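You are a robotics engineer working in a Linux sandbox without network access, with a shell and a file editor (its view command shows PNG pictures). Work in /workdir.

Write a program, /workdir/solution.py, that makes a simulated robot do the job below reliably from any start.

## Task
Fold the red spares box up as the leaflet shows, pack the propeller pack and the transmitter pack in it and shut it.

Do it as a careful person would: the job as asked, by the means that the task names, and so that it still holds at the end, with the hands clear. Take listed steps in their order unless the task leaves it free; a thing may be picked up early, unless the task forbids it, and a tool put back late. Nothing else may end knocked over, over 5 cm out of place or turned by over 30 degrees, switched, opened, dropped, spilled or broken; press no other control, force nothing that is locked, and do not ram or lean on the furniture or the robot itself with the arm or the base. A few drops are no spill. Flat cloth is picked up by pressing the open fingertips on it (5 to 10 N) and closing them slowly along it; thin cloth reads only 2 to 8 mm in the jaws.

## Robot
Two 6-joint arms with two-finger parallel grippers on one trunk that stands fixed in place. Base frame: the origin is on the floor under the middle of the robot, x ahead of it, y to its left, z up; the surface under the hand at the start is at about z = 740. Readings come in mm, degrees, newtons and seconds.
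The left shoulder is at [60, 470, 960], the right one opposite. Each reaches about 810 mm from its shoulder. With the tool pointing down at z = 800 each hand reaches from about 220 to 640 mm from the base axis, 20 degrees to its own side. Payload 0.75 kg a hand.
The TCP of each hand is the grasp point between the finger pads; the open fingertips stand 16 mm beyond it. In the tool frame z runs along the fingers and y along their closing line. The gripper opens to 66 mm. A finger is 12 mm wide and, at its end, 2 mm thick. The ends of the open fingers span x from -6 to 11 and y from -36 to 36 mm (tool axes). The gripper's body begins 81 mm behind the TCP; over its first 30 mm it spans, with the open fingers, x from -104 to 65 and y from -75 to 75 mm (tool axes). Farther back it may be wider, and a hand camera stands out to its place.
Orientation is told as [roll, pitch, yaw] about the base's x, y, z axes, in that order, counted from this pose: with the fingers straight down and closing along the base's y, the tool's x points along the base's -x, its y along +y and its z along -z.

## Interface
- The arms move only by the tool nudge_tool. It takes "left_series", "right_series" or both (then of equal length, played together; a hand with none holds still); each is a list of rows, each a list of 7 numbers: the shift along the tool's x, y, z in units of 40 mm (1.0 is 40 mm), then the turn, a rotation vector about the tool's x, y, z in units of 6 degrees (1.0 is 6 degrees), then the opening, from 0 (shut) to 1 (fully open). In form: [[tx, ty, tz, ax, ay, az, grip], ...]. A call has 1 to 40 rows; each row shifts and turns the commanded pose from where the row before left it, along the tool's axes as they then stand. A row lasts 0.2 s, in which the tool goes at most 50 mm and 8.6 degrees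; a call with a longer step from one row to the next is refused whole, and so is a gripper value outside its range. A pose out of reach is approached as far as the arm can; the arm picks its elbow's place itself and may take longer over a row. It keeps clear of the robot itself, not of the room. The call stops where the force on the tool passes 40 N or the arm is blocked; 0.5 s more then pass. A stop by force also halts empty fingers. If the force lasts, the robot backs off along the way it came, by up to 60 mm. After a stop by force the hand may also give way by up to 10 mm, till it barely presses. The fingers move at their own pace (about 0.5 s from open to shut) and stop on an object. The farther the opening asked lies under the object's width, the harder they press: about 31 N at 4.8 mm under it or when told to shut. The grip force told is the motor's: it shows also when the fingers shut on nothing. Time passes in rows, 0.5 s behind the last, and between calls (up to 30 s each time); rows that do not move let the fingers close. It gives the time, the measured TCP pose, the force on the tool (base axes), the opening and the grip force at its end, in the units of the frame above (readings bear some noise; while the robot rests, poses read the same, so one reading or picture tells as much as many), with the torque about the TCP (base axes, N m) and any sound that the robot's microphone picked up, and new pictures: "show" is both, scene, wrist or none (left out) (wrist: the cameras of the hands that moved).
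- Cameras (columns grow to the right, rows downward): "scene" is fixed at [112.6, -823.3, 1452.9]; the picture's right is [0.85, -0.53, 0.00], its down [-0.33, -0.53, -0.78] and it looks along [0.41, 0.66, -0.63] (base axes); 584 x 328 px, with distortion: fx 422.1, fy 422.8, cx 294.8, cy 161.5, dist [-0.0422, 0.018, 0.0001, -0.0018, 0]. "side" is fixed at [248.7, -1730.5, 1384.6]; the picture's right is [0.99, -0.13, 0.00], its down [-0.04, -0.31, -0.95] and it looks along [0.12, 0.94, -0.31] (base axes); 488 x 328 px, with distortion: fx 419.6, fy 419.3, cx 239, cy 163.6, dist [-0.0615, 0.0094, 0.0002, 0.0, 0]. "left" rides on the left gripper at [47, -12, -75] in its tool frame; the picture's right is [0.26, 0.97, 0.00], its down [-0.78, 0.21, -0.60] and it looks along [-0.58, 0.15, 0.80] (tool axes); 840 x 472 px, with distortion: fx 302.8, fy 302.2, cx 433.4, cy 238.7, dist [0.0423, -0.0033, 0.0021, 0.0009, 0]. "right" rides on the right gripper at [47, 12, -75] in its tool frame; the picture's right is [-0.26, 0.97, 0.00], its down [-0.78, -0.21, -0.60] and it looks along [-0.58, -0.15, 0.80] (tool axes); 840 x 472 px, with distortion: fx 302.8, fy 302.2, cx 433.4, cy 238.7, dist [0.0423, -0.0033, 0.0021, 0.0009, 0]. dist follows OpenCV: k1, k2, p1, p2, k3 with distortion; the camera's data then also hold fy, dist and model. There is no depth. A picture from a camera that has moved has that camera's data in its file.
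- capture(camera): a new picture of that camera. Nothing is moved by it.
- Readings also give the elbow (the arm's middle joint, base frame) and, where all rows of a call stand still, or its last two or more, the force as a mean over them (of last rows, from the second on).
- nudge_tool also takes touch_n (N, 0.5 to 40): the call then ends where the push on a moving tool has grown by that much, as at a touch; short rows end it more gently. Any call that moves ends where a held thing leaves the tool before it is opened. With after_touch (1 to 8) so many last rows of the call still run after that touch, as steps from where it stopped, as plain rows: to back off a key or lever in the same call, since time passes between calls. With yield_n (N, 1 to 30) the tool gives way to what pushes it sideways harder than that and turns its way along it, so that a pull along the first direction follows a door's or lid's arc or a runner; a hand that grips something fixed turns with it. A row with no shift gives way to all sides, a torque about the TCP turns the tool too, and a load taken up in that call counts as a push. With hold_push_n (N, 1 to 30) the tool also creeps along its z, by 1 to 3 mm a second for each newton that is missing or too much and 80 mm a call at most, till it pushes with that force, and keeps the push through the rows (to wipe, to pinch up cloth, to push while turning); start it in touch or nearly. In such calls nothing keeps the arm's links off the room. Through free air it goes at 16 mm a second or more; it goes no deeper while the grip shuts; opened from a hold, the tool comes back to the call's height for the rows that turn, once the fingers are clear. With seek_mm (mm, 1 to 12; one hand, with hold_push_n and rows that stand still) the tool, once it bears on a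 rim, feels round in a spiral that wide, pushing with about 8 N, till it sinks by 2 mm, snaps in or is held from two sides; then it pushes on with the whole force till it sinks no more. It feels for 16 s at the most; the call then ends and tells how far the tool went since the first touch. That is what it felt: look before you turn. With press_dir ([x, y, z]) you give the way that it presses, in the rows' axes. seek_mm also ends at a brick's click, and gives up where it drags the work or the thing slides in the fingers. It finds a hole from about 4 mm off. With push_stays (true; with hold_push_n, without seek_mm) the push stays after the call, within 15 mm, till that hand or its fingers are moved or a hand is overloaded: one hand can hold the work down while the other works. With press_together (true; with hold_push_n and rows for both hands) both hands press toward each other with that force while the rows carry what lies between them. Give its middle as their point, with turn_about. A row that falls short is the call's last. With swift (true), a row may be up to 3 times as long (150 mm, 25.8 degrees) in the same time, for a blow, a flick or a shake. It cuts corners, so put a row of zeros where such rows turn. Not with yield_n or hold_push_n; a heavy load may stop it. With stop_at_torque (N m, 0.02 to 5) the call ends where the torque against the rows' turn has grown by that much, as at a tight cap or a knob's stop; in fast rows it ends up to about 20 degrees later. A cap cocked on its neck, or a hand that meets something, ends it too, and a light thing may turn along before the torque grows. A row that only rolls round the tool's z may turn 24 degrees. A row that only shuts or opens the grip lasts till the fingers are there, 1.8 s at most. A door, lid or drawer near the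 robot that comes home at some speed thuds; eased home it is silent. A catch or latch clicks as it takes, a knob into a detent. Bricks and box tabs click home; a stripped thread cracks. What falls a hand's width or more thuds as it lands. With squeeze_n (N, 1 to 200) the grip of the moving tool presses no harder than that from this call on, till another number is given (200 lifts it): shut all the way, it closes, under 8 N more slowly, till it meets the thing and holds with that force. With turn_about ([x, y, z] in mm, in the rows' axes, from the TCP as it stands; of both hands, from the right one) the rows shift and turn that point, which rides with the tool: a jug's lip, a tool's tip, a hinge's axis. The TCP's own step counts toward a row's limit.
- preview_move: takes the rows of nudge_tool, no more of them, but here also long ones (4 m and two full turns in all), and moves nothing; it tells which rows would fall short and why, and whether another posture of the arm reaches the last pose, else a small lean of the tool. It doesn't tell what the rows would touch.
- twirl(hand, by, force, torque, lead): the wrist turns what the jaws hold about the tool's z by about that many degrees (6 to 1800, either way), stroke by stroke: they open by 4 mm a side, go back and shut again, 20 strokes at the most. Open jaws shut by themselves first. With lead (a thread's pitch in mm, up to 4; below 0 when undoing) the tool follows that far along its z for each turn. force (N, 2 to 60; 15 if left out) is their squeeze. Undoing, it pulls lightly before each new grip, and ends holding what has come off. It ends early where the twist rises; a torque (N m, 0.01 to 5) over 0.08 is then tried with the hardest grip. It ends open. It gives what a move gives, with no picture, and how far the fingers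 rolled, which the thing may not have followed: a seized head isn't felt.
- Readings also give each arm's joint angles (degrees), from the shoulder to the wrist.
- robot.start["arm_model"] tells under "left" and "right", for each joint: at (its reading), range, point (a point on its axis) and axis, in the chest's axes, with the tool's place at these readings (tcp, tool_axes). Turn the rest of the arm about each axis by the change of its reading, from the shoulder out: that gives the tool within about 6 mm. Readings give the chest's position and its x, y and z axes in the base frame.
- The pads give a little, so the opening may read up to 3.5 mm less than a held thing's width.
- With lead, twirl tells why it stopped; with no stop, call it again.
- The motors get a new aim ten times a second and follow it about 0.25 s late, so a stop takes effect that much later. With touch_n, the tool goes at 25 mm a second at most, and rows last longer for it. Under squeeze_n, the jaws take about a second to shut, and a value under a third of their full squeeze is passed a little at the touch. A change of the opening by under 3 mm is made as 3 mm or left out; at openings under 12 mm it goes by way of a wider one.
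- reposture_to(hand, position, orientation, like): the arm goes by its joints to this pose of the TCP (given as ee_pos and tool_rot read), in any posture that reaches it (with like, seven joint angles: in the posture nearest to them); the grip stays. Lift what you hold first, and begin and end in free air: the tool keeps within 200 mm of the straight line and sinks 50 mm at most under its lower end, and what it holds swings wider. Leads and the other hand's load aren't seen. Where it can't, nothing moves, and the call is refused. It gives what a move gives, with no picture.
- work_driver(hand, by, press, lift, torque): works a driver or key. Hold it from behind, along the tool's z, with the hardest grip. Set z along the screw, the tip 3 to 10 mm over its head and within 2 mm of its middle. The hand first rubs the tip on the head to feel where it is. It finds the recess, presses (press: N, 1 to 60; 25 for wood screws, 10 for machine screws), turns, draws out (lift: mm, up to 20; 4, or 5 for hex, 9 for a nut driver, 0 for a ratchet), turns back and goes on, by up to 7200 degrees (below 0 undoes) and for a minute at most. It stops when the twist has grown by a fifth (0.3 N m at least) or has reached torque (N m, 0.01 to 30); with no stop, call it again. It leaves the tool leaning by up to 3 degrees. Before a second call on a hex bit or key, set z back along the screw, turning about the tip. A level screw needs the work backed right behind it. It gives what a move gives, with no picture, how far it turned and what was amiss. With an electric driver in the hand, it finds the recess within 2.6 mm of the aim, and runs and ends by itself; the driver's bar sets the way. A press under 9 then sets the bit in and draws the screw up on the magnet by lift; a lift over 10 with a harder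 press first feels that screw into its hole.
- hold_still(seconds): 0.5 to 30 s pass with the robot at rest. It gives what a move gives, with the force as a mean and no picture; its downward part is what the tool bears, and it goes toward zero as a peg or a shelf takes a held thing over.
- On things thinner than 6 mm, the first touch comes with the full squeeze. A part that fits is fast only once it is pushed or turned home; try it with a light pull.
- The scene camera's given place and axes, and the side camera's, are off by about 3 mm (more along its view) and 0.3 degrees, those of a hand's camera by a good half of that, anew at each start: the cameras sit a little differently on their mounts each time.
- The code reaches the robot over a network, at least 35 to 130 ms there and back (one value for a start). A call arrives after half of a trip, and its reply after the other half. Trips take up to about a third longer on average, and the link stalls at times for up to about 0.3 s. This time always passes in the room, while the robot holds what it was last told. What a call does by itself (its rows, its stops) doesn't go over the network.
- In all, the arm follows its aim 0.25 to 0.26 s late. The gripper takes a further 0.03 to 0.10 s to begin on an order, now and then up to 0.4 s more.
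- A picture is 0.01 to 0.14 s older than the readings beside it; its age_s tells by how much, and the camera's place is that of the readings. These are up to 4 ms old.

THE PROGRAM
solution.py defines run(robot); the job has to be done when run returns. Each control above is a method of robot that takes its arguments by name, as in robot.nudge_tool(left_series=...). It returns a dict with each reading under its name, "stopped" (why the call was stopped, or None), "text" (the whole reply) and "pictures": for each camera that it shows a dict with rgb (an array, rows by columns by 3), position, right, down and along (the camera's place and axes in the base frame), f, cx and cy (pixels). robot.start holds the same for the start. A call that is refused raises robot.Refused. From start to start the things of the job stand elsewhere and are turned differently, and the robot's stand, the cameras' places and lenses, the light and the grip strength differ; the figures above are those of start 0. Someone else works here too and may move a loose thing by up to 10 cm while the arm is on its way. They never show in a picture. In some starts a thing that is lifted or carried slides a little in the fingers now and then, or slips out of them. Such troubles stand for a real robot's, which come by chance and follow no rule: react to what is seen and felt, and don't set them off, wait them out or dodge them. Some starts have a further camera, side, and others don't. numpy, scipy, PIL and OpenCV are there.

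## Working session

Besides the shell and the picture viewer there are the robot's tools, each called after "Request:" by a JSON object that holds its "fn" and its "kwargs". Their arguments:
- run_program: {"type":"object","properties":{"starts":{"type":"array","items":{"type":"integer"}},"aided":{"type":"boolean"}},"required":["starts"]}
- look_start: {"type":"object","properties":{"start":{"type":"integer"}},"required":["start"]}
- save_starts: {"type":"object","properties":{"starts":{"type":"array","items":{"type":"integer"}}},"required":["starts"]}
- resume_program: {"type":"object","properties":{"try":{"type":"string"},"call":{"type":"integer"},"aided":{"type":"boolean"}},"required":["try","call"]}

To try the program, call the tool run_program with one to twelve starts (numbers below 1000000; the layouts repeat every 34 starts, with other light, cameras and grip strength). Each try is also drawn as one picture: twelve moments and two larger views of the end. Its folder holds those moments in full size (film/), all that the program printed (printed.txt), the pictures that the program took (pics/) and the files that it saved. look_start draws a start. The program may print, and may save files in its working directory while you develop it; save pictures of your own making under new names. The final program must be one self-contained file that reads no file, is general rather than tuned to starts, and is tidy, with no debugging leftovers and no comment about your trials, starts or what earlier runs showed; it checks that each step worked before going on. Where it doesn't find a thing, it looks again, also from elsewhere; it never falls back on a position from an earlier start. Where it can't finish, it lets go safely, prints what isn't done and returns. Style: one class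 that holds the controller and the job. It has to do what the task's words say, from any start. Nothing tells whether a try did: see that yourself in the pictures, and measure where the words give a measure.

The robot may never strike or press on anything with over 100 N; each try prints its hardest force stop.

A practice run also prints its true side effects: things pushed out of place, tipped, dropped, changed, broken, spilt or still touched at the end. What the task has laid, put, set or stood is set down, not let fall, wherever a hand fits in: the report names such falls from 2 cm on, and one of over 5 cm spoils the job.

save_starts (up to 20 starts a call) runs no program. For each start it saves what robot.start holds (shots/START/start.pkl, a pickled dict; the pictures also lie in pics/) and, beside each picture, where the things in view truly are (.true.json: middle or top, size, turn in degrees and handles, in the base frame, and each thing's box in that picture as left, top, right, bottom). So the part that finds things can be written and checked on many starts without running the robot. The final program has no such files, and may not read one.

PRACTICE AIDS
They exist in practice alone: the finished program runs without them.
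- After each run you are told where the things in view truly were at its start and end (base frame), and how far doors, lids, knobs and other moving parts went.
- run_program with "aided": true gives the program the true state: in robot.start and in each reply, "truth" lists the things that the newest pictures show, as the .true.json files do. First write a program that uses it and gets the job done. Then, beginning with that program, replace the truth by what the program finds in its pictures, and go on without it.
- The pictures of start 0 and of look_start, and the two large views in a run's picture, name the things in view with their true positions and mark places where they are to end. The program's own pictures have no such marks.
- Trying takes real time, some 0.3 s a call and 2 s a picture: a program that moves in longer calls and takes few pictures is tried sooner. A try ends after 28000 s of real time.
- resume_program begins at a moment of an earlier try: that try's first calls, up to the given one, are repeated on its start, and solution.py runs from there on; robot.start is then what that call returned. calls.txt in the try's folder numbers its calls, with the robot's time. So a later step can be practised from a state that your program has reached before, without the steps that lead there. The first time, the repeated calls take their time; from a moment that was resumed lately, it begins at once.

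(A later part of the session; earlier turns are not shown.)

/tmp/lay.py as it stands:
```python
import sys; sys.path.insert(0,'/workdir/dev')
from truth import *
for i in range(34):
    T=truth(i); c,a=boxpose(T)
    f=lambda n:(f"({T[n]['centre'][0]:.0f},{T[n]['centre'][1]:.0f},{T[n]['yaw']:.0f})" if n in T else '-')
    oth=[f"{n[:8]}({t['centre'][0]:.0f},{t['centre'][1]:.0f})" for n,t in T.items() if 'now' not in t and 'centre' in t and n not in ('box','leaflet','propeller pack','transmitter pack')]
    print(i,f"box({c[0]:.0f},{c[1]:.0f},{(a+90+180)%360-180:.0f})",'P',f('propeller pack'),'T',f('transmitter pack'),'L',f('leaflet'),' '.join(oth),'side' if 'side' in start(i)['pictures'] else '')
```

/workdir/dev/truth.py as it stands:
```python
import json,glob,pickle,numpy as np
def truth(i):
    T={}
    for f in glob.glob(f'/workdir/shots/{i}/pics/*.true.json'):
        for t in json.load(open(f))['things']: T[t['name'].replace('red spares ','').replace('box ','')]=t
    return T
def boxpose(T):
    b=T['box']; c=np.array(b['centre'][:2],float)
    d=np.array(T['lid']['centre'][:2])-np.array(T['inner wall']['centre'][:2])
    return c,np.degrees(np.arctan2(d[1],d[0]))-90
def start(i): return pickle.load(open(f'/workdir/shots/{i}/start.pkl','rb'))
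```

```bash
cd /workdir; cat dev/acts.py; cat dev/tail.py
```

```text
from harness import *
CREASES={'rs':((86.5,0),(1,0),51.2),'ls':((-86.5,0),(-1,0),51.2),'iw':((0,-139.4),(0,-1),48.1),
         'rw':((82,0),(1,0),43.5),'lw':((-82,0),(-1,0),43.5),'fl':((0,285.6),(0,1),43.9)}
class Acts(Dev,Core):
    def G(s,h): return f"{s.arms[h].gap:.1f}/{s.reply[h+'_grip_force']}"
    def cal(s):
        s.arms['right'].offset=vec(0.18,0.7,-1.05,-1.22,1.43,1.84); s.arms['left'].offset=vec(-1.3,-0.81,0.9,3.93,-0.41,2.3)
    def f(s,h): return 1 if h==s.front else -1
    def hold(s,h,X,Y,lean=35,force=19,gap=50,z=3):
        f=s.f(h); R=s.attitude(90*f,lean*f); low=TIP+vec(5,0,0)
        s.move({h:[dict(tip=s.world(X,Y,90),R=R,at=low,gap=gap),dict(tip=s.world(X,Y,z+9))]},free=True,squeeze_n=200)
        s.move({h:[dict(tip=s.world(X,Y,z-1)),dict(push=-force*UP)]},step=5)
    def away(s,h,Y=None):
        g=s.goal(h); t=g['tip'].copy(); t[2]=TABLE+100; f=s.f(h)
        s.move({h:[dict(push=0*UP),dict(tip=t)]+([] if Y is None else [dict(tip=s.world(0,Y,130),R=s.attitude(90*f,20*f),at=TIP)])})
    def slide(s,h,x,y):
        s.sync(); s.hold(h,0,-20*s.f(h),lean=20,force=10,gap=66)
        for k in range(2):
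            d=vec(x,y,TABLE)-s.origin
            if np.linalg.norm(d)<4: break
            s.move({h:[dict(push=-10*UP+4*unit(d)),dict(tip=s.goal(h)['tip']+d),dict(push=-10*UP)]},step=10); s.fake('box',(x,y,s.heading)); s.sync(); s.say('slid',h)
        s.away(h); s.sync()
    def frame(s,h,name,along,lean):
        (X,Y),(a,b),L=CREASES[name]; f=s.f(h)
        n=s.axes@vec(a,b,0); O=lambda r,z:s.world(X+a*r+abs(b)*along,Y+b*r+abs(a)*along,z)
        A=(lambda t:s.attitude(90*f,lean*f,t*a)) if a else (lambda t:s.attitude(180,t*b))
        return n,O,A,L
    def pinch(s,h,name,along,lean=0,t0=-1.7,P=20,S=10,top=28):
        n,O,A,L=s.frame(h,name,along,lean); low=vec(5 if lean>3 else 0,0,0)
        out=lambda g:s.finger(A(0),n,g)+low; inn=lambda g:s.finger(A(0),-n,g)+low
        s.move({h:[dict(tip=O(L+5,75),R=A(-5),at=out(66),gap=66),dict(tip=O(L+5,6))]},free=True,squeeze_n=200)
        s.move({h:[dict(tip=O(L+5,-2)),dict(push=-1*UP)]},step=4,rest=False)
        z=s.local(s.tip(h))[2]
        s.move({h:[dict(tip=O(L-2,z)),dict(R=A(t0),push=-P*UP)]},step=3); s.sync()
        s.move({h:dict(gap=L+3,at=out(64),tip=O(L,z))},squeeze_n=S); o=f'{s.n} pinch {name} z{z:.1f} grip {s.G(h)} {s.ang(name)}'
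        real=s.arms[h].gap; I=O(L-real,z+2.8)
        s.move({h:[dict(tip=I,at=inn(real),R=A(t0+1),gap=L+1),dict(R=A(top))]},twist=3,rest=False); o+=f' | {s.G(h)} {s.ang(name)}'
        s.regrip(h,inn(s.arms[h].gap)); I=s.goal(h)['tip']
        s.move({h:[dict(push=-2*UP),dict(gap=66,at=inn(66),push=0*UP),{},dict(tip=I+12*UP+3*n),dict(tip=O(L+8,45),at=out(66),R=A(0))]},squeeze_n=200); s.sync()
        s.fake(name,15); s.tell(o,name)
    def regrip(s,h,at):
        s.arms[h].at=at; s.arms[h].grip=s.arms[h].gap
    def tell(s,o,*names):
        w=''.join(f' {n}{v:.0f}' for n,v,m in zip(('HH','ST'),s.worst,(20,6)) if v<m); s.worst=(999,999)
        print(o,'rest',*[s.ang(n) for n in names],s.T['box']['centre'][:2],s.T['box']['yaw'],w,flush=True)
    def other(s,h): return s.back if h==s.front else s.front
    def arc(s,h,name,along,lean):
        n,O,A,L=s.frame(h,name,along,lean); H=O(0,1.4)
        return n,A,L,(lambda th,r,t=1.4: H+r*(n*cos(th)+UP*sin(th))+t*(n*sin(th)-UP*cos(th))),(lambda th:UP*cos(th)-n*sin(th))
    def both(s,h,ws,held=19,**k): s.move({h:ws,s.other(h):[dict(push=-held*UP-w['push']*vec(1,1,0)) for w in ws]},step=8,**k)
    def sweep(s,h,name,along,top,press=None,lean=20,stiff=4.5,dwell=6,back=75,tilt=-6):
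        n,A,L,P,T=s.arc(h,name,along,lean); R=A(tilt); th0=s.ang(name); ramp=lambda v,a,b:float(np.clip((v-a)/(b-a),0,1))
        def W(th,load=1):
            g=60-30*ramp(th,40,90); e=P(th,L-1-3*ramp(th,th0,th0+15)-6*ramp(th,70,100))-12*UP*(1-ramp(th,70,100)); e[2]=max(e[2],TABLE+3)
            F=stiff*ramp(th,th0-10,135)+((press-stiff)*ramp(th,135,top) if press else 0)
            return dict(tip=e,gap=g,at=s.finger(R,n,g),R=R,push=load*F*T(th+np.interp(th,[120,150,180],[0,15,0])))
        w=W(th0,0); out=9+14*ramp(th0,20,60); s.move({h:[dict(w,tip=w['tip']+out*n+30*UP),dict(tip=w['tip']+out*n)]},free=True)
        o=f'{s.n} sweep {name}'
        s.both(h,[W(t) for t in np.linspace(th0,top,int((top-th0)/7)+2)]); o+=f' {top}:{s.ang(name)}'
        if press:
            w=W(top)
            for k in range(3):
                high=(s.tip(h)-w['tip'])[2]
                if high<1.5: break
                w['push']=w['push']-.6*min(high,5)*UP; s.both(h,[w]); o+=f' +{high:.1f}:{s.ang(name)}'
            s.call('hold_still',seconds=dwell); o+=f' e{(s.tip(h)-w["tip"])@s.axes} {s.ang(name)}'
        w=W(back,0); s.both(h,[W(t,.4*(t>130)) for t in np.linspace(top,back,8)[1:]]+[dict(w,tip=w['tip']+8*n+45*UP)]); s.sync()
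        s.fake(name,top*.55); s.tell(o,name)
    def ear(s,h,sx,lean=0,dwell=6,top=142,flip=False,r=46,z=33):
        f=s.f(h); sy=-f; side='rs' if sx>0 else 'ls'; name=side[0]+('fe' if sy<0 else 'be'); sg=max(s.ang(side),60)
        X=86.5+45/np.tan(np.radians(sg))
        def W(ph,X=86.5):
            return dict(tip=s.world(sx*(X-r*sin(ph)),sy*(78.2+r*cos(ph)),z),at=TIP,R=s.attitude(90*f+sx*sy*ph+180*flip))
        p0=-15; w=W(p0,X); s.move({h:[dict(w,tip=w['tip']+55*UP,gap=60),w]},free=True,squeeze_n=200); o=f'{s.n} ear {name}'
        s.move({h:[dict(gap=0),{},{},W(p0)]}); o+=f' grip {s.G(h)}'
        for a,b in ((p0,50),(50,100),(100,top)):
            s.move({h:[W(t) for t in np.linspace(a,b,int((b-a)/7)+2)]},step=10,twist=7,rest=b==top); o+=f' {b}:{s.ang(name)}/{s.ang(side)} {s.G(h)}'
        if dwell: s.call('hold_still',seconds=dwell)
        s.move({h:[W(t) for t in np.linspace(top,85,9)]+[dict(gap=24),{},dict(tip=W(85)['tip']+55*UP)]},twist=7); s.sync()
        s.fake(name,85); s.tell(o,name,side)
    def angs(s,*ns): return '/'.join(f'{s.ang(n):.0f}' for n in ns)
    def chain(s,h,path,names,tag,Y0=-81.5,X=0,toward=1,**opt):
        for p in path:
            if p=='dwell': s.call('hold_still',seconds=5); continue
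            if p=='snap': s.snap('scene'); continue
            y,z,lean,g,fy,fz=(*p,0,0)[:6]; R=s.attitude(180,lean)
            s.move({h:dict(tip=s.world(X,Y0+y,z),R=R,gap=g,at=s.finger(R,toward*s.axes[:,1],g),push=s.axes@vec(0,fy,fz))},step=7,twist=3,rest=False,**opt)
            print(' ',s.n,tag,p[:4],s.angs(*names),'e',(s.tip(h)-s.goal(h)['tip'])@s.axes,s.G(h),s.local(vec(*s.T['box']['centre']))[:2])
    def lidpt(s,bw,phi,r,t=0,X=0):
        a=bw+phi
        return s.world(X,81.5+51*cos(bw)+r*cos(a)+t*sin(a),1.4+51*sin(bw)+r*sin(a)-t*cos(a))
    def lift(s,B,top=60):
        N=('bw','lid','rw','lw','fl')
        P=lambda bw,phi:s.lidpt(bw,phi,83,-18,80)
        s.move({B:[dict(tip=P(0,0)+70*UP,R=s.attitude(-90,-15),gap=40,at=TIP),dict(tip=P(0,0))]},free=True,squeeze_n=15)
        s.move({B:[dict(gap=0),{},{},{}]}); print('grip',s.G(B),s.angs(*N))
        for a in np.linspace(0,1,5)[1:]:
            s.move({B:dict(tip=P(top*a,12*a),R=s.attitude(-90,-15+40*a))},step=10,twist=4); print(' ',s.n,s.angs(*N),s.G(B))
        s.call('hold_still',seconds=4)
        s.move({B:[dict(tip=P(top*a,12*a),R=s.attitude(-90,-15+40*a)) for a in (.8,.6)]+[dict(gap=30),{},{},dict(tip=P(top*.6,7)+s.axes@vec(0,-10,70))]},squeeze_n=200); s.sync(); s.fake('bw',30); s.tell('lift',*N)
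    def st(s): b=s.T['box']; return f"{s.local(vec(*b['centre']))} {b['yaw']} t{b.get('tilt')} {s.angs('fw','wt','iw')}"
    def rim(s,F,lean=48,force=16):
        s.move({F:[dict(tip=s.world(0,-78.5,110),R=s.attitude(180,lean),gap=0,at=TIP),dict(tip=s.world(0,-78.5,62))]},free=True)
        s.move({F:[dict(tip=s.world(0,-78.5,54)),dict(push=-force*UP)]},step=4)
    def backwall(s,B):
        N=('bw','lid','rw','lw','fl'); bw,ph=s.ang('bw'),s.ang('lid'); E=s.lidpt(bw,ph,153,1.4)
        s.move({B:[dict(tip=s.world(0,330,230),R=s.attitude(-90,-20),gap=30),dict(tip=s.world(0,330,150),R=s.attitude(180,-45),gap=0)]})
        R=s.attitude(180,-55); d=s.axes@vec(0,-cos(59),-sin(59))*40
        s.move({B:[dict(tip=E+d+s.axes@vec(0,25,0),R=R)]},free=True)
        s.move({B:[dict(tip=s.lidpt(bw+(50-bw)*a,ph+(4-ph)*a,153,1.4)+d) for a in np.linspace(0,1,4)]+[dict(tip=s.lidpt(b,p,r,2)) for b,p,r in ((65,8,110),(75,10,90),(85,12,70),(90,16,60))]},step=10); print(' ',s.n,s.angs(*N),s.st())
        s.call('hold_still',seconds=6)
        s.move({B:[dict(tip=s.lidpt(b,p,r,2)) for b,p,r in ((70,10,90),(50,4,120))]+[dict(tip=s.world(0,300,150))]},step=10); s.sync(); s.fake('bw',45); s.tell('bw',*N)
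    def flappt(s,beta,psi,h,t=1.4):
        a=psi-beta
        return s.world(0,81.5-153.1*cos(beta)-h*cos(a)-t*sin(a),52.4+153.1*sin(beta)-h*sin(a)+t*cos(a))
    def corner(s,beta,psi,h=25,d=25,t=1.4,tu=2):
        U=s.lidpt(90,90-beta,153.1-d,tu); L=s.flappt(beta,psi,h,t); v=(U-L)@s.axes; g=np.hypot(v[1],v[2])
        R=s.attitude(180,np.degrees(np.arctan2(v[2],v[1]))); return dict(tip=U,R=R,gap=min(g,66),at=s.finger(R,s.axes[:,1],min(g,66)))


# ======== dev harness ========
import sys, pickle, glob, time, traceback
from scipy.spatial import cKDTree
np.set_printoptions(suppress=True, precision=1, linewidth=220)
TRUE = {'right side':'near side','left side':'far side','right front ear':'near front ear','left front ear':'far front ear','right back ear':'near back ear','left back ear':'far back ear','right lid wing':'near wing','left lid wing':'far wing','lid flap':'flap'}
SH = {n:''.join(w[0] for w in n.split()) if n not in ('lid','flap','far wing') else {'far wing':'fwi'}.get(n,n) for n in CREASES}
def _box(x,y,z,d=6):
    g=[np.linspace(a,b,max(2,int(abs(b-a)/d)+1)) for a,b in (x,y,z)]; P=np.stack(np.meshgrid(*g,indexing='ij'),-1); m=np.ones(P.shape[:3],bool); m[1:-1,1:-1,1:-1]=False
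    return P[m]
_BODY={h:np.vstack([_box((-22,22),(-76,76),(-70,-82)),_box((-32,28),(-76,76),(-82,-100)),_box((-35,20),(-20,20),(-100,-125)),_box((-100,-60),(-27,27),(-88,-128)),_box((-60,-35),(-15,15),(-105,-122)),
      _box((20,62),(SIGN[h]*2,SIGN[h]*22),(-67,-86)),_box((-35,32),(-33,33),(-125,-225))]) for h in HANDS}
_F={}
def cloud(h,q,g):
    p,R,ax,pt=forward(h,q); g=int(round(g))
    if g not in _F:
        out=[]
        for z in np.arange(16.8,-70,-4):
            f=lambda v:np.interp(-z,[-16.8,35,50,70],v); x0,x1,y0,y1=f([-2.8,-23,-28,-20]),f([7.3,22,28,20]),f([0,4,5,6]),f([1.3,24,27,27])
            for s in (1,-1): out.append(_box((x0,x1),(s*(g/2+y0),s*(g/2+y1)),(z,z),4))
        _F[g]=np.unique(np.vstack(out),axis=0)
    d=unit(pt[3]-pt[2]); a=unit(np.cross(d,UP)); b=np.cross(d,a)
    fore=np.array([pt[2]+d*t+(a*cos(w)+b*sin(w))*(38 if t>200 else 30) for t in range(0,301,10) for w in range(0,360,30)])
    return np.vstack([p+_F[g]@R.T,p+_BODY[h]@R.T,fore])
class Dev(BoxPacker):
    def __init__(s,robot):
        s.T={}; s.n=0; s.views=[]; s.t0=time.process_time(); sys.stdout=s.out=open('o.txt','w',buffering=1); super().__init__(robot)
    def read(s,r):
        super().read(r); s.fresh=set()
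        for t in r.get('truth',[]):
            n=t['name'].replace('red spares ','').replace('box ',''); n=TRUE.get(n,n); s.T[n]=t; s.fresh.add(n)
        for k in r:
            if 'reach' in k or k=='heard': print('   !',s.n,k[:22],str(r[k])[:110])
        if r.get('stopped'): print('   ! STOP',s.n,r['stopped'][:110],[f.name for f in traceback.extract_stack()[-9:-4]])
    def call(s,control,**a):
        s.n+=1; r=super().call(control,**a)
        if control!='capture':
            c={h:cloud(h,A.q+s.errors[h][:6],A.gap) for h,A in s.arms.items()}
            d=cKDTree(c[LEFT]).query(c[RIGHT],distance_upper_bound=60)[0].min()
            if d<8: print(f'   ! {s.n} HH{d:.0f}',[f.name for f in traceback.extract_stack()[-7:-3]])
        return r
    def true_place(s):
        b=s.T['box']; return vec(*b['centre'][:2],b['yaw'])
    def ang(s,n): return s.T.get(n,{}).get('now',np.nan)
    def err(s):
        if 'box' not in s.T: return ''
        e=s.place-s.true_place(); e[2]=wrap(e[2]); return f'e{e}'+(f" t{s.T['box']['tilt']}" if s.T['box'].get('tilt') else '')
    def snapshot(s,hand):
        v=super().snapshot(hand); v.n=s.n; v.rgb=s.reply['pictures'][hand]['rgb']
        s.views.append(dict(n=s.n,hand=hand,reply={k:x for k,x in s.reply.items() if k not in ('pictures','text')},pic={k:x for k,x in s.reply['pictures'][hand].items() if k!='rgb'},
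                            errors=dict(s.errors),place=s.place.copy(),angles=dict(s.angles),T=dict(s.T),arms={h:(A.q.copy(),A.gap) for h,A in s.arms.items()}))
        return v
    def learn(s,view):
        ok=super().learn(view)
        if s.verbose or not ok: print(' learn',view.n,view.hand[0],ok,s.errors[view.hand][:9],s.err())
        return ok
    verbose=False
    def track(s,views,**ranges):
        s.views[-1]['track']=([v.n for v in views],ranges); ok=super().track(views,**ranges); names={n.replace('_',' ') for n in ranges}
        print(' see',views[-1].n,views[-1].hand[0],'' if ok else 'FAILED',s.place,s.err(),' '.join(f'{SH[n]}={s.angles[n]:.0f}/{s.ang(n):.0f}' for n in CREASES if n in names or n in s.fresh and abs(s.angles[n]-s.ang(n))>4))
        return ok
    def spot_pack(s,name,views,*a,**k):
        ok=super().spot_pack(name,views,*a,**k); t=s.T.get(name); e=''
        if ok and t: e=s.packs[name]-vec(*t['centre'][:2],t['yaw']); e[2]=wrap(e[2],180)
        print(' pack',views[-1].n,name[:4],s.packs[name] if ok else 'NOT FOUND',e); return ok
    def mark(s,name):
        pickle.dump({k:v for k,v in vars(s).items() if k not in ('robot','out','views','reply','t0')},open(f'cp_{name}.pkl','wb')); print(f'== {name} at call {s.n} t={s.reply.get("t")} cpu={time.process_time()-s.t0:.0f}')
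    def load(s,run,name):
        vars(s).update(pickle.load(open(glob.glob(f'/workdir/runs/{run}*/cp_{name}.pkl')[0],'rb')))
    def save(s): pickle.dump(s.views,open('views.pkl','wb'))
def run(robot):
    s=Dev(robot)
    try: script(s)
    except Setback as e: print('SETBACK',s.n,e)
    except Exception: traceback.print_exc(file=sys.stdout)
    s.save()
```

```bash
cd /workdir; for r in 038 042 043 046 050; do echo "=== $r"; d=$(ls -d runs/${r}_*); cat $d/solution.py | tail -n 42 | cut -c1-330; done; cat /tmp/s1.py; cat o.sh
```

```text
=== 038
import sys; sys.path.insert(0,'/workdir/dev')
from acts import *
@guarded
def run(robot):
    s=Acts(robot); s.sync(); s.cal(); F,B=s.front,s.back
    s.jump(F,s.world(0,-200,150),s.attitude(90,25)); s.jump(B,s.world(0,100,150),s.attitude(-90,-25))
    s.slide(B,385,-80)
    for name in ('ls','rs'):
        if name=='rs': s.slide(B,396,-80)
        s.pinch(B,name,50,lean=8); s.hold(F,0,-55); s.sync(); s.sweep(B,name,48,105,back=60); s.sweep(B,name,48,152,12,back=88); s.away(F,-170); s.away(B); s.mark(name)
    s.slide(B,370,-20)
    s.hold(F,0,-122,lean=36,force=14); s.sync()
    s.ear(B,-1,top=149); s.ear(B,1,flip=True,top=149)
    s.away(F,-170); s.away(B,150); s.mark('back')
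    s.hold(B,0,122,lean=36,force=14); s.sync()
    s.ear(F,-1,top=152); s.ear(F,1,flip=True,top=152)
    s.away(F,-200); s.away(B,150); s.snap('scene'); s.say('end'); s.mark('ears')
    for k in range(3):
        s.pinch(F,'iw',0,top=42); print(s.angs('fw','wt','iw'))
        if s.ang('wt')+s.ang('iw')>11: break
    s.hold(B,0,38,lean=24,force=16,gap=8); s.sync(); s.mark('iw')
    N=('fw','wt','iw','rs','ls','rfe','lfe')
    R=s.attitude(180,45); s.move({F:[dict(tip=s.world(0,-200,40),R=R,gap=0,at=TIP),dict(tip=s.world(0,-198,4))]},free=True)
    s.chain(F,[(-106,4,45,0),(-98,17,45,0),(-80,34,45,0,1,1),(-61,50,45,0,1,1),(-42,70,45,0,1,1),(-22,86,42,0,1,0),(0,94,36,0,1,0),(18,88,30,20,1,-1),(29,77,24,44,1,-2),(33,66,18,46,0,-3)],N,'up'); s.say('x',B); s.mark('fw')
    s.move({B:[dict(push=0*UP),dict(tip=s.world(0,50,70)),dict(tip=s.world(0,170,120))]}); s.say('x')
    s.chain(F,[(33,56,12,42,0,-4),(32,46,6,38,0,-4),(28,36,2,33,0,-4),'snap',(21,28,0,25,0,-3),(13,23,0,16,0,-2),'snap',(8,22,0,9,0,-4),(5,22,0,0,0,-6),(5,22,0,0,0,-12),'snap'],N,'roll')
    s.move({F:[dict(push=0*UP),dict(gap=66,at=TIP,tip=s.world(0,-60,30)),{},{},dict(tip=s.world(0,-60,90))]}); s.move({F:dict(tip=s.world(0,-150,130))}); s.sync(); s.snap('scene',F,B); s.say('end'); s.mark('rolled'); s.save()
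=== 042
import sys; sys.path.insert(0,'/workdir/dev')
from acts import *
@guarded
def run(robot):
    s=Acts(robot); s.load('038','fw'); F,B=s.front,s.back
    N=('fw','wt','iw','rs','ls','rfe','lfe')
    def grip(g,n=4,**k):
        s.call('nudge_tool',**{F+'_series':[[0,0,0,0,0,0,g/66]]*n},**k); s.arms[F].grip=g; s.sync(); print('grip',g,k,s.angs(*N),s.G(F),s.local(s.pose(F)[0]+s.pose(F)[1]@TIP))
    s.move({B:[dict(push=0*UP),dict(tip=s.world(0,50,70)),dict(tip=s.world(0,170,120))]}); s.sync()
    s.chain(F,[(35,56,12,44,0,-4),(36,46,6,41,0,-4),(35,34,0,39,0,-4),(31,23,-3,36,0,-3),(31,21,-3,36,0,0)],N,'roll')
    grip(0,squeeze_n=200); grip(0,squeeze_n=12); grip(0,8,squeeze_n=6); grip(0,8,squeeze_n=3); grip(0,squeeze_n=200)
    s.arms[F].at=TIP
    for lean in (-8,-13,-18):
        s.move({F:dict(R=s.attitude(180,lean))},twist=2); print(lean,s.angs(*N),s.G(F),s.T['box'].get('tilt'))
    grip(50)
    s.move({F:[dict(tip=s.goal(F)['tip']+70*UP)]}); s.move({F:dict(tip=s.world(0,-150,130),R=s.attitude(90,20))}); s.sync(); s.call('hold_still',seconds=5); s.snap('scene')
    s.say('end'); s.mark('rolled'); s.save()
=== 043
import sys; sys.path.insert(0,'/workdir/dev')
from acts import *
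@guarded
def run(robot):
    s=Acts(robot); s.load('042','rolled'); F,B=s.front,s.back
    N=('fw','wt','iw','rs','ls','rfe','lfe')
    s.move({F:dict(tip=s.world(0,-260,130))})
    s.slide(B,380,50); s.mark('A')
    for name in ('lw','rw'):
        s.pinch(B,name,228,lean=8); s.hold(F,0,158,force=16); s.sync(); s.sweep(B,name,235,105,back=60,stiff=5); s.sweep(B,name,235,160,6,back=90,stiff=5); s.away(F,-60); s.away(B); s.mark(name)
    s.pinch(B,'fl',0); s.hold(F,0,158,force=16); s.sync(); s.sweep(B,'fl',0,105,back=60,stiff=5,tilt=-20); s.mark('fl1'); s.sweep(B,'fl',0,174,7,back=100,stiff=5,tilt=-25); s.away(F,-60); s.away(B)
    s.sync(); s.snap('scene'); s.say('end'); s.mark('flap'); s.save()
=== 046
import sys; sys.path.insert(0,'/workdir/dev')
from acts import *
@guarded
def run(robot):
    s=Acts(robot); s.load('043','fl1'); F,B=s.front,s.back
    N=('bw','lid','rw','lw','fl')
    s.away(F,-100); s.sync(); s.rim(F); s.lift(B); s.backwall(B); s.mark('up')
    def W(b,p,r,lean,g=66):
        R=s.attitude(180,lean); return dict(tip=s.lidpt(b,p,r,2.2),R=R,gap=g,at=s.finger(R,-s.axes[:,1],g))
    s.move({B:[W(45,5,125,-55,0),W(60,7,110,-55,0),W(80,10,80,-55,20),W(90,14,62,-52)]},step=10); print(' ',s.n,s.angs(*N),s.st())
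    for p,lean in ((30,-50),(45,-45),(55,-40),(62,-35)):
        s.move({B:W(90,p,60,lean)},step=8); print(' ',s.n,p,s.angs(*N),s.st())
    s.snap('scene'); s.mark('ajar')
    s.move({F:[dict(push=0*UP),dict(tip=s.world(0,-110,62)),dict(tip=s.world(0,-115,120))]},step=10); print('off',s.n,s.angs(*N),s.st())
    def two(beta,psi,h,lean,t=2.2):
        s.move({B:W(90,90-beta,60,lean),F:dict(tip=s.flappt(beta,psi,h,t))},step=5); print(' ',s.n,beta,psi,s.angs(*N),s.st())
    two(25,53,28,-31,12); two(25,55,28,-31); two(24,70,27,-31); two(23,85,26,-30); two(21,106,26,-29); s.snap('scene'); two(17,105,26,-27); two(13,102,25,-25)
    s.move({F:[dict(tip=s.world(0,-95,70)),dict(tip=s.world(0,-95,110))]},step=10); print('off',s.n,s.angs(*N),s.st())
    for p,lean in ((83,-22),(90,-18)):
        s.move({B:W(90,p,60,lean)},step=4); print(' ',s.n,p,s.angs(*N),s.st())
    s.move({F:[dict(tip=s.world(0,-60,75)),dict(tip=s.world(0,-60,51))]},step=6); print('press',s.n,s.angs(*N),s.st())
    s.call('hold_still',seconds=6); s.snap('scene')
    s.move({B:[dict(tip=s.goal(B)['tip']+s.axes@vec(0,15,40)),dict(tip=s.world(0,150,150))]},step=10); print(s.angs(*N))
    s.move({F:[dict(tip=s.world(0,-70,90)),dict(tip=s.world(0,-150,150))]},step=10); print(s.angs(*N))
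    for k in range(3): s.call('hold_still',seconds=20); print([s.ang(n) for n in N])
    s.sync(); s.snap('scene'); s.say('end'); s.save()
=== 050
import sys; sys.path.insert(0,'/workdir/dev')
from acts import *
@guarded
def run(robot):
    s=Acts(robot); s.load('046','ajar'); F,B=s.front,s.back
    N=('bw','lid','rw','lw','fl'); Y=s.axes[:,1]
    s.move({F:[dict(push=0*UP),dict(tip=s.world(0,-112,62)),dict(tip=s.world(0,-135,130),R=s.attitude(180,35)),dict(tip=s.world(0,-110,175),R=s.attitude(180,15),gap=66),s.corner(42,55,40,t=8)]},step=12); print('off',s.n,s.angs(*N),s.st())
    def two(beta,psi,h,f=0,**k):
        s.move({F:dict(s.corner(beta,psi,h,**k),push=f*Y),B:dict(push=-f*Y)},step=5); print(' ',s.n,beta,psi,s.angs(*N),s.st(),s.G(F),(s.tip(F)-s.goal(F)['tip'])@s.axes,(s.tip(B)-s.goal(B)['tip'])@s.axes)
    two(30,55,38,t=6); two(24,56,34); two(24,75,32,1); two(24,95,32,1.7); two(23,115,32,2.5); s.snap('scene'); two(14,110,28,2.5); two(13,85,24); two(12,50,24)
    R=s.attitude(180,10); W=lambda beta:dict(tip=s.lidpt(90,90-beta,130,2),R=R,gap=66,at=s.finger(R,s.axes[:,1],66))
    s.move({F:[W(12)]},step=10); print('off',s.n,s.angs(*N),s.st())
    s.move({F:[W(5)]},step=6); print('press',s.n,s.angs(*N),s.st())
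    s.move({F:[dict(W(-1.5),push=-2*UP)]},step=6); print('press',s.n,s.angs(*N),s.st())
    s.call('hold_still',seconds=6); s.snap('scene')
    s.move({B:[dict(tip=s.goal(B)['tip']+s.axes@vec(0,15,40)),dict(tip=s.world(0,150,150))]},step=10); print(s.angs(*N))
    s.move({F:[dict(tip=s.world(0,-50,110),push=0*UP),dict(tip=s.world(0,-150,150))]},step=10); print(s.angs(*N))
    for k in range(3): s.call('hold_still',seconds=20); print([s.ang(n) for n in N])
    s.sync(); s.snap('scene'); s.say('end'); s.save()
def script(s):
    s.verbose=True
    for h in HANDS: s.jump(h,vec(340,-SIGN[h]*250,TABLE+300),tool_axes(0))
    s.survey(); print(s.errors, np.sqrt(np.diag(s.doubt))); print([int(s.room(y,30)) for y in range(-500,301,100)]); s.mark('survey')
#!/bin/bash
cat $(ls -d /workdir/runs/* | tail -1)/o.txt | cut -c1-${1:-200}
```

```bash
cd /workdir; python3 /tmp/lay.py | cut -c1-200; cat shots/17/*right*.true.json 2>/dev/null | head -c 100; ls shots/17 shots/17/pics
```

```text
0 box(416,-175,-59) P (345,149,150) T (458,193,88) L -  side
1 box(435,-259,-121) P (382,-32,23) T (521,53,95) L -  side
2 box(337,-56,-125) P (344,374,-38) T (581,108,-172) L -  side
3 box(403,-62,-111) P (376,247,-141) T (662,207,-172) L -  side
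4 box(373,-287,-98) P (405,110,171) T (403,-30,-34) L -  side
5 box(394,-178,-64) P (315,162,5) T (456,80,68) L -  side
6 box(334,-41,-114) P (364,238,10) T (541,210,-61) L -  side
7 box(299,-236,-112) P (549,-39,113) T (370,136,38) L (630,-414,-91)  side
8 box(327,-109,-115) P (317,254,31) T (465,102,18) L - tape dis(713,360) side
9 box(406,-132,-65) P (360,151,33) T (543,118,115) L -  side
10 box(341,-106,-102) P (345,148,-171) T (516,170,66) L (672,-197,-88)  side
11 box(455,-167,-69) P (332,204,-63) T (450,106,51) L -  side
12 box(446,-74,-98) P (309,161,103) T (410,247,24) L -  side
13 box(464,21,-91) P (343,286,35) T (496,297,-170) L -  side
14 box(369,-49,-86) P (397,247,138) T (582,200,108) L -  side
15 box(329,-73,-126) P (356,269,-176) T (537,142,128) L -  side
16 box(368,-221,-97) P (316,164,95) T (487,165,66) L -  side
17 box(361,-15,-90) P (392,272,-150) T (654,157,97) L -  side
18 box(433,-203,-74) P (355,113,-39) T (507,98,-11) L -  side
19 box(275,-72,-77) P (358,225,77) T (497,49,176) L -  side
20 box(283,-68,-82) P (446,273,-82) T (305,186,75) L -  side
21 box(385,-5,-103) P (381,248,151) T (587,132,-147) L -  side
22 box(444,-284,-96) P (418,110,-99) T (591,-23,-15) L -  side
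23 box(364,-22,-108) P (317,266,91) T (484,220,-110) L -  side
24 box(353,-25,-105) P (331,219,167) T (330,345,40) L -  side
25 box(434,-121,-113) P (466,186,133) T (644,167,-36) L -  side
26 box(298,-176,-99) P (403,114,130) T (513,53,-105) L (675,-232,-99)  side
27 box(341,-60,-70) P (357,230,12) T (587,234,169) L -  side
28 box(336,-156,-78) P (290,180,91) T (455,88,44) L -  side
29 box(332,-168,-104) P (534,200,149) T (401,137,-176) L (669,-238,-107)  side
30 box(379,-126,-80) P (584,45,-56) T (455,199,-81) L -  side
31 box(445,-293,106) P (379,124,32) T (559,94,149) L -  side
32 box(275,-46,-106) P (552,103,130) T (372,228,-44) L -  side
33 box(395,-134,-100) P (442,208,-157) T (436,107,167) L -  side
shots/17:
pics
start.pkl

shots/17/pics:
000_left.json
000_left.png
000_left.true.json
000_right.json
000_right.png
000_right.true.json
000_scene.json
000_scene.png
000_scene.true.json
000_side.json
000_side.png
000_side.true.json
```

View /workdir/start0/pics/000_scene.png

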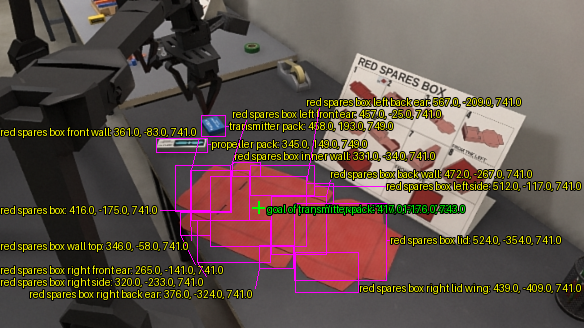

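Request:
{"fn": "run_program", "kwargs": {"starts": [17], "aided": true}}

```text
start 17: the program ran to its end; ended at 89 s after 50 calls; force stops 0; side effects: none; picture: runs/051_start17/film.png
truly, at the start (base frame, mm): red spares box middle [361.0, -15.0, 741.0], turned 180.0 degrees; propeller pack middle [392.0, 272.0, 749.0], turned -150.0 degrees; red spares box inside top [361.0, -17.0, 743.0], turned 180.0 degrees; transmitter pack middle [654.0, 157.0, 749.0], turned 97.0 degrees; red spares box right side middle [249.0, -15.0, 741.0], turned to 0.0 degrees (shut 90.0, open 0.0); red spares box right back ear middle [249.0, -122.0, 741.0], turned to 0.0 degrees (shut 90.0, open 0.0); red spares box back wall middle [361.0, -122.0, 741.0], turned to -0.0 degrees (shut 90.0, open 0.0); red spares box right front ear middle [249.0, 93.0, 741.0], turned to -0.0 degrees (shut 90.0, open 0.0); red spares box front wall middle [361.0, 92.0, 741.0], turned to -0.0 degrees (shut 90.0, open 0.0); red spares box right lid wing middle [259.0, -227.0, 741.0], turned to 0.0 degrees (shut 90.0, open 0.0); red spares box lid middle [361.0, -224.0, 741.0], turned to 0.0 degrees (shut 90.0, open 0.0); red spares box wall top middle [361.0, 121.0, 741.0], turned to -0.0 degrees (shut 90.0, open 0.0); red spares box left side middle [473.0, -15.0, 741.0], turned to 0.0 degrees (shut 90.0, open 0.0); red spares box left back ear middle [473.0, -122.0, 741.0], turned to 0.0 degrees (shut 90.0, open 0.0); red spares box inner wall middle [361.0, 150.0, 741.0], turned to -0.0 degrees (shut 90.0, open 0.0); red spares box left front ear middle [473.0, 92.0, 741.0], turned to -0.0 degrees (shut 90.0, open 0.0)
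truly, at the end (base frame, mm): red spares box middle [361.0, -15.0, 741.0], turned 180.0 degrees; propeller pack middle [392.0, 272.0, 749.0], turned -150.0 degrees; red spares box inside top [361.0, -17.0, 743.0], turned 180.0 degrees; transmitter pack middle [654.0, 157.0, 749.0], turned 97.0 degrees; red spares box right side middle [249.0, -15.0, 741.0], turned to 0.0 degrees (shut 90.0, open 0.0); red spares box front wall middle [361.0, 92.0, 741.0], turned to -0.0 degrees (shut 90.0, open 0.0); red spares box back wall middle [361.0, -122.0, 741.0], turned to -0.0 degrees (shut 90.0, open 0.0); red spares box wall top middle [361.0, 121.0, 741.0], turned to -0.0 degrees (shut 90.0, open 0.0); red spares box right front ear middle [249.0, 93.0, 741.0], turned to -0.0 degrees (shut 90.0, open 0.0); red spares box left side middle [473.0, -15.0, 741.0], turned to 0.0 degrees (shut 90.0, open 0.0); red spares box right back ear middle [249.0, -122.0, 741.0], turned to 0.0 degrees (shut 90.0, open 0.0); red spares box inner wall middle [361.0, 150.0, 741.0], turned to -0.0 degrees (shut 90.0, open 0.0); red spares box left front ear middle [473.0, 92.0, 741.0], turned to -0.0 degrees (shut 90.0, open 0.0); red spares box left back ear middle [473.0, -122.0, 741.0], turned to 0.0 degrees (shut 90.0, open 0.0); red spares box lid middle [361.0, -224.0, 741.0], turned to 0.0 degrees (shut 90.0, open 0.0); red spares box lid flap middle [361.0, -322.0, 741.0], turned to 0.0 degrees (shut 90.0, open 0.0)
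truly, parts that move: red spares box right side turns from 90 (shut) to 0 (open) degrees: 0 at the start, 0 to 0 on the way, 0 at the end; red spares box right back ear turns from 90 (shut) to 0 (open) degrees: 0 at the start, 0 to 0 on the way, 0 at the end; red spares box back wall turns from 90 (shut) to 0 (open) degrees: -0 at the start, -0 to -0 on the way, -0 at the end; red spares box right front ear turns from 90 (shut) to 0 (open) degrees: -0 at the start, -0 to -0 on the way, -0 at the end; red spares box front wall turns from 90 (shut) to 0 (open) degrees: -0 at the start, -0 to -0 on the way, -0 at the end; red spares box right lid wing turns from 90 (shut) to 0 (open) degrees: 0 at the start, 0 to 0 on the way, 0 at the end; red spares box lid turns from 90 (shut) to 0 (open) degrees: 0 at the start, 0 to 0 on the way, 0 at the end; red spares box wall top turns from 90 (shut) to 0 (open) degrees: -0 at the start, -0 to -0 on the way, -0 at the end
```

```bash
cd /workdir; ./o.sh; cat /tmp/lay.py
```

```text
 learn 12 r True [-0.   0.2  0.2 -0.9  0.1  0.1 -0.   0.   0. ] e[-5.6  4.1  1.2]
 learn 10 r True [-0.1 -0.   0.2 -0.9  0.7  1.7  0.  -0.  -0. ] e[-1.8  1.2 -0.3]
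 learn 6 l True [-0.2  0.2 -0.4  2.4 -1.3  1.5  0.  -0.1  0.1] e[ 9.6 -4.4 -1.7]
 learn 4 l True [-1.1  0.1 -0.6  3.9  0.3  2.1  0.1  0.1 -0.1] e[-1.5 -1.2 -0.5]
 learn 14 r False [-0.2 -0.2  0.4 -1.   0.7  1.7  0.  -0.1  0. ] e[-1.5 -1.2 -0.5]
 learn 8 l False [-1.1  0.1 -0.6  3.9  0.3  2.1  0.1  0.1 -0.1] e[-1.5 -1.2 -0.5]
 learn 18 r True [-0.2  0.2 -0.2 -1.   1.1  1.7  0.  -0.1 -0. ] e[-0.9 -2.9 -0.4]
 learn 20 r True [-0.1  0.2 -0.2 -1.1  1.1  1.8  0.1 -0.1 -0. ] e[-1.1 -2.8 -0.4]
 learn 22 r True [ 0.   0.3 -0.3 -1.1  1.1  1.8 -1.2 -0.9 -0.3] e[-0.6 -2.9 -0.3]
 learn 24 r True [ 0.   0.4 -0.4 -1.1  1.1  1.8 -1.4 -1.1 -0.5] e[-0.4 -3.2 -0.2]
 learn 26 r True [-0.   0.3 -0.4 -1.1  1.1  1.8 -1.3 -0.8 -0.5] e[-0.5 -3.1 -0.3]
 learn 28 r True [-0.   0.2 -0.2 -1.1  1.1  1.8 -1.4 -0.7 -0.4] e[-0.7 -3.3 -0.4]
 learn 30 r True [ 0.   0.2 -0.2 -1.1  1.1  1.9 -1.5 -0.7 -0.2] e[-1.2 -2.7 -0.4]
 learn 32 r True [ 0.   0.2 -0.3 -1.1  1.1  1.9 -1.5 -0.7 -0.2] e[-1.1 -2.7 -0.4]
 learn 36 l True [-1.   0.1 -0.7  3.9  0.4  2.4  0.2 -0.1 -0.3] e[-1.4 -2.3 -0.3]
 learn 38 l True [-1.  -0.  -0.3  3.9  0.1  2.4  0.3 -0.  -0.9] e[-1.4 -2.2 -0.3]
 learn 40 l True [-1.  -0.  -0.3  3.9  0.1  2.4  0.1 -0.3 -0.7] e[-1.1 -2.4 -0.3]
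 learn 42 l True [-1.  -0.1 -0.3  3.9  0.1  2.4  0.3 -0.3 -0.7] e[-1.3 -2.3 -0.3]
 learn 44 l True [-1.  -0.  -0.3  3.9  0.2  2.3  0.5 -0.4 -0.8] e[-1.4 -2.2 -0.3]
 learn 46 l True [-1.  -0.  -0.3  3.9  0.2  2.3  0.4 -0.4 -0.9] e[-1.3 -2.4 -0.3]
 learn 48 l True [-1.1 -0.  -0.3  4.   0.2  2.3  0.5 -0.4 -0.8] e[-1.5 -2.2 -0.2]
 learn 50 l True [-1.  -0.  -0.3  3.9  0.1  2.3  0.6 -0.4 -0.6] e[-1.2 -2.5 -0.3]
 pack 14 prop [392. 268.  29.] [ 0. -4. -1.]
 pack 14 tran [652. 152.  97.] [-2. -5.  0.]
{'left': array([-1. , -0. , -0.3,  3.9,  0.1,  2.3,  0.6, -0.4, -0.6,  0. , -0.1, -0. ]), 'right': array([ 0.1,  0.2, -0.3, -1.1,  1.1,  1.9, -1.5, -0.7, -0.1,  0. ,  0.1,  0. ])} [0.1 0.2 0.4 0.1 0.2
[750, 578, 582, 586, 590, 598, 750, 750, 750]
== survey at call 50 t=None cpu=7
import sys; sys.path.insert(0,'/workdir/dev')
from truth import *
for i in range(34):
    T=truth(i); c,a=boxpose(T)
    f=lambda n:(f"({T[n]['centre'][0]:.0f},{T[n]['centre'][1]:.0f},{T[n]['yaw']:.0f})" if n in T else '-')
    oth=[f"{n[:8]}({t['centre'][0]:.0f},{t['centre'][1]:.0f})" for n,t in T.items() if 'now' not in t and 'centre' in t and n not in ('box','leaflet','propeller pack','transmitter pack')]
    print(i,f"box({c[0]:.0f},{c[1]:.0f},{(a+90+180)%360-180:.0f})",'P',f('propeller pack'),'T',f('transmitter pack'),'L',f('leaflet'),' '.join(oth),'side' if 'side' in start(i)['pictures'] else '')
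```

```bash
cd /workdir; grep -il "twist test\|spin\|def turn_box\|rotat" runs/0[0-3]*/solution.py | head; for d in runs/0[0-2]*; do n=$(wc -l < $d/solution.py); echo $d $n $(grep -m1 -o "def [a-z_]*" $d/solution.py | tail -1) $(head -c 150 $d/o.txt 2>/dev/null | head -1); done | cut -c1-170
```

```text
runs/003_start17/solution.py
runs/003_start17 30 def rot_of
runs/004_start17 19 def run
runs/005_start17 19 def run
runs/006_start17 24 def run
runs/007_start17 21 def run
runs/008_start17 21 def run 0 100 right hand would fall short: row 2 (row 2: the arm would meet the robot's body; short by 147.0 mm and 0.0 degrees; no clear posture reac
runs/009_start17 22 def run 3 hold r:[360.7 -48.7 759.8] e[1.3 0.3 0.7] F[-3. -2.9 19.6] g0.0 box [361.0, -15.0, 741.0] 180.0 t0
runs/010_start17 26 def run [[-0. -1. 0.2]
runs/011_start17 25 def run 2 over l:[361.7 148. 777.5] e[ 0.7 0.1 -1.2] F[ 2.7 -2.6 3.7] g66.0 r:[359.2 -59.3 772.4] e[-0.2 -0.3 -0.7] F[-4.4 -5.7 5.2] g0.0 box [361.0, 
runs/012_start17 20 def run 2 over l:[362.5 169.2 790.5] e[ 1.5 0.7 -1.2] F[-5. 2.4 4.6] g66.0 r:[362.6 -19.8 773. ] e[ 1.6 -0.6 -0.1] F[-5.2 -6.6 4.8] g0.0 box [361.0, -
runs/013_start17 21 def run 2 over l:[360. 162.8 789.3] e[-1. 0.3 0.5] F[ 2.7 -2.4 3.5] g66.0 r:[363. 9.8 775. ] e[ 2. -0.4 1. ] F[-5.3 -6.7 4.6] g0.0 box [361.0, -15.
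runs/014_start17 27 def run [ 1. 0. -0.1] [-0. 1. 0.]
runs/015_start17 27 def run [ 1. 0. -0.1] [-0. 1. 0.]
runs/016_start17 44 def hold 2 home l:[ -2.5 -169.8 156.3] e[-2.5 0.2 6.3] F[-0.7 0.9 3.7] g66 r:[ 0.9 169.8 143.4] e[ 0.9 -0.2 -6.6] F[-7.7 -5.2 -0.9] g66 box[361.0, -15
runs/017_start10 32 def raw 72 done box[341.0, -106.0]168.0
runs/017_start17 32 def raw 72 done box[361.0, -15.0]180.0
runs/017_start3 32 def raw 72 done box[403.0, -62.0]159.0
runs/018_start17 40 def hold 2 home l:[ -0.3 -249.9 146. ] e[-0.3 0.1 -4. ] F[-6.8 2.8 -1. ] g66 r:[ 0.5 98.7 144.7] e[ 0.5 -1.3 -5.3] F[-6.4 -7.2 -0.2] g66 box[361.0, -1
runs/019_start17 26 def mu -3 5 z2.8 [-3.4 -4.1 4.5] 56.2/0.3 [359.0, -58.0, 741.0]
runs/020_start17 34 def t0=-1.7 P=20 S=9 z-2.0,-1.9 grip 65.5/8.8 0.1 | 64.8/6.3 15.4 F[9.9 9.1 9.7] | 63.2/6.6 28.6 F[10.2 9.4 8.9] | 48.2/0.1 15.0 F[2.7 3.5 4.2] | 46.8
runs/021_start17 25 def hold 4 hold l:[ 30.6 -59.9 4.5] e[0.6 0.1 1.5] F[ 1.1 -1.2 12.7] g49 box[301.0, -64.0]-179.0 ls=36 ST12
runs/022_start17 11 def run 5 slid r:[ 4.6 19.4 1.7] e[ 4.6 -0.6 -0.3] F[1.9 0.4 7.3] g66 box[385, -90]180.0
runs/023_start17 11 def run 5 slid r:[-2.8 28. 1.8] e[ 4.7 0.1 -0.2] F[3.6 0.5 5.7] g66 box[378.0, -82.0]179.0
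runs/024_start17 12 def run 26 slid r:[-0.2 20.6 1.7] e[ 4.2 -0.1 -0.3] F[4.7 2.5 8.5] g66 box[392.0, -79.0]176.0 lbe=-1 lfe=-1 ls=80
runs/025_start17 12 def run 47 slid r:[ 4.5 18.6 1.9] e[ 0.7 4.8 -0.1] F[-1. 0. 5.9] g66 box[368.0, -66.0]-178.0 lbe=-1 lfe=-1 ls=79 rs=70
runs/026_start17 13 def run 96 slid r:[ 2.3 22.3 1.7] e[ 4.2 0.2 -0.3] F[ 0.7 -1.3 6. ] g64 box[363.0, 2.0]-177.0 lbe=83 lfe=83 ls=80 rbe=83 rfe=83 rs=70
runs/027_start17 15 def run 96 slid r:[ 2.3 21. 1.7] e[ 4.2 -0.1 -0.3] F[ 0.2 -2.3 8.5] g66 box[363.0, 1.0]-177.0 lbe=83 lfe=83 ls=80 rbe=83 rfe=83 rs=70
runs/028_start17 15 def run 96 slid r:[ 1.5 22. 1.6] e[ 4.4 -0.2 -0.4] F[-0.6 -2.9 7. ] g64 box[362.0, 2.0]-177.0 lbe=83 lfe=83 ls=80 rbe=83 rfe=83 rs=70
runs/029_start17 11 def run 108 up [-106. 4. 45. 0.] 0/5/8/70/80/83/83 e [ 0.2 -0.5 -0.9] 0.0/22.5 [0. 0.]
```

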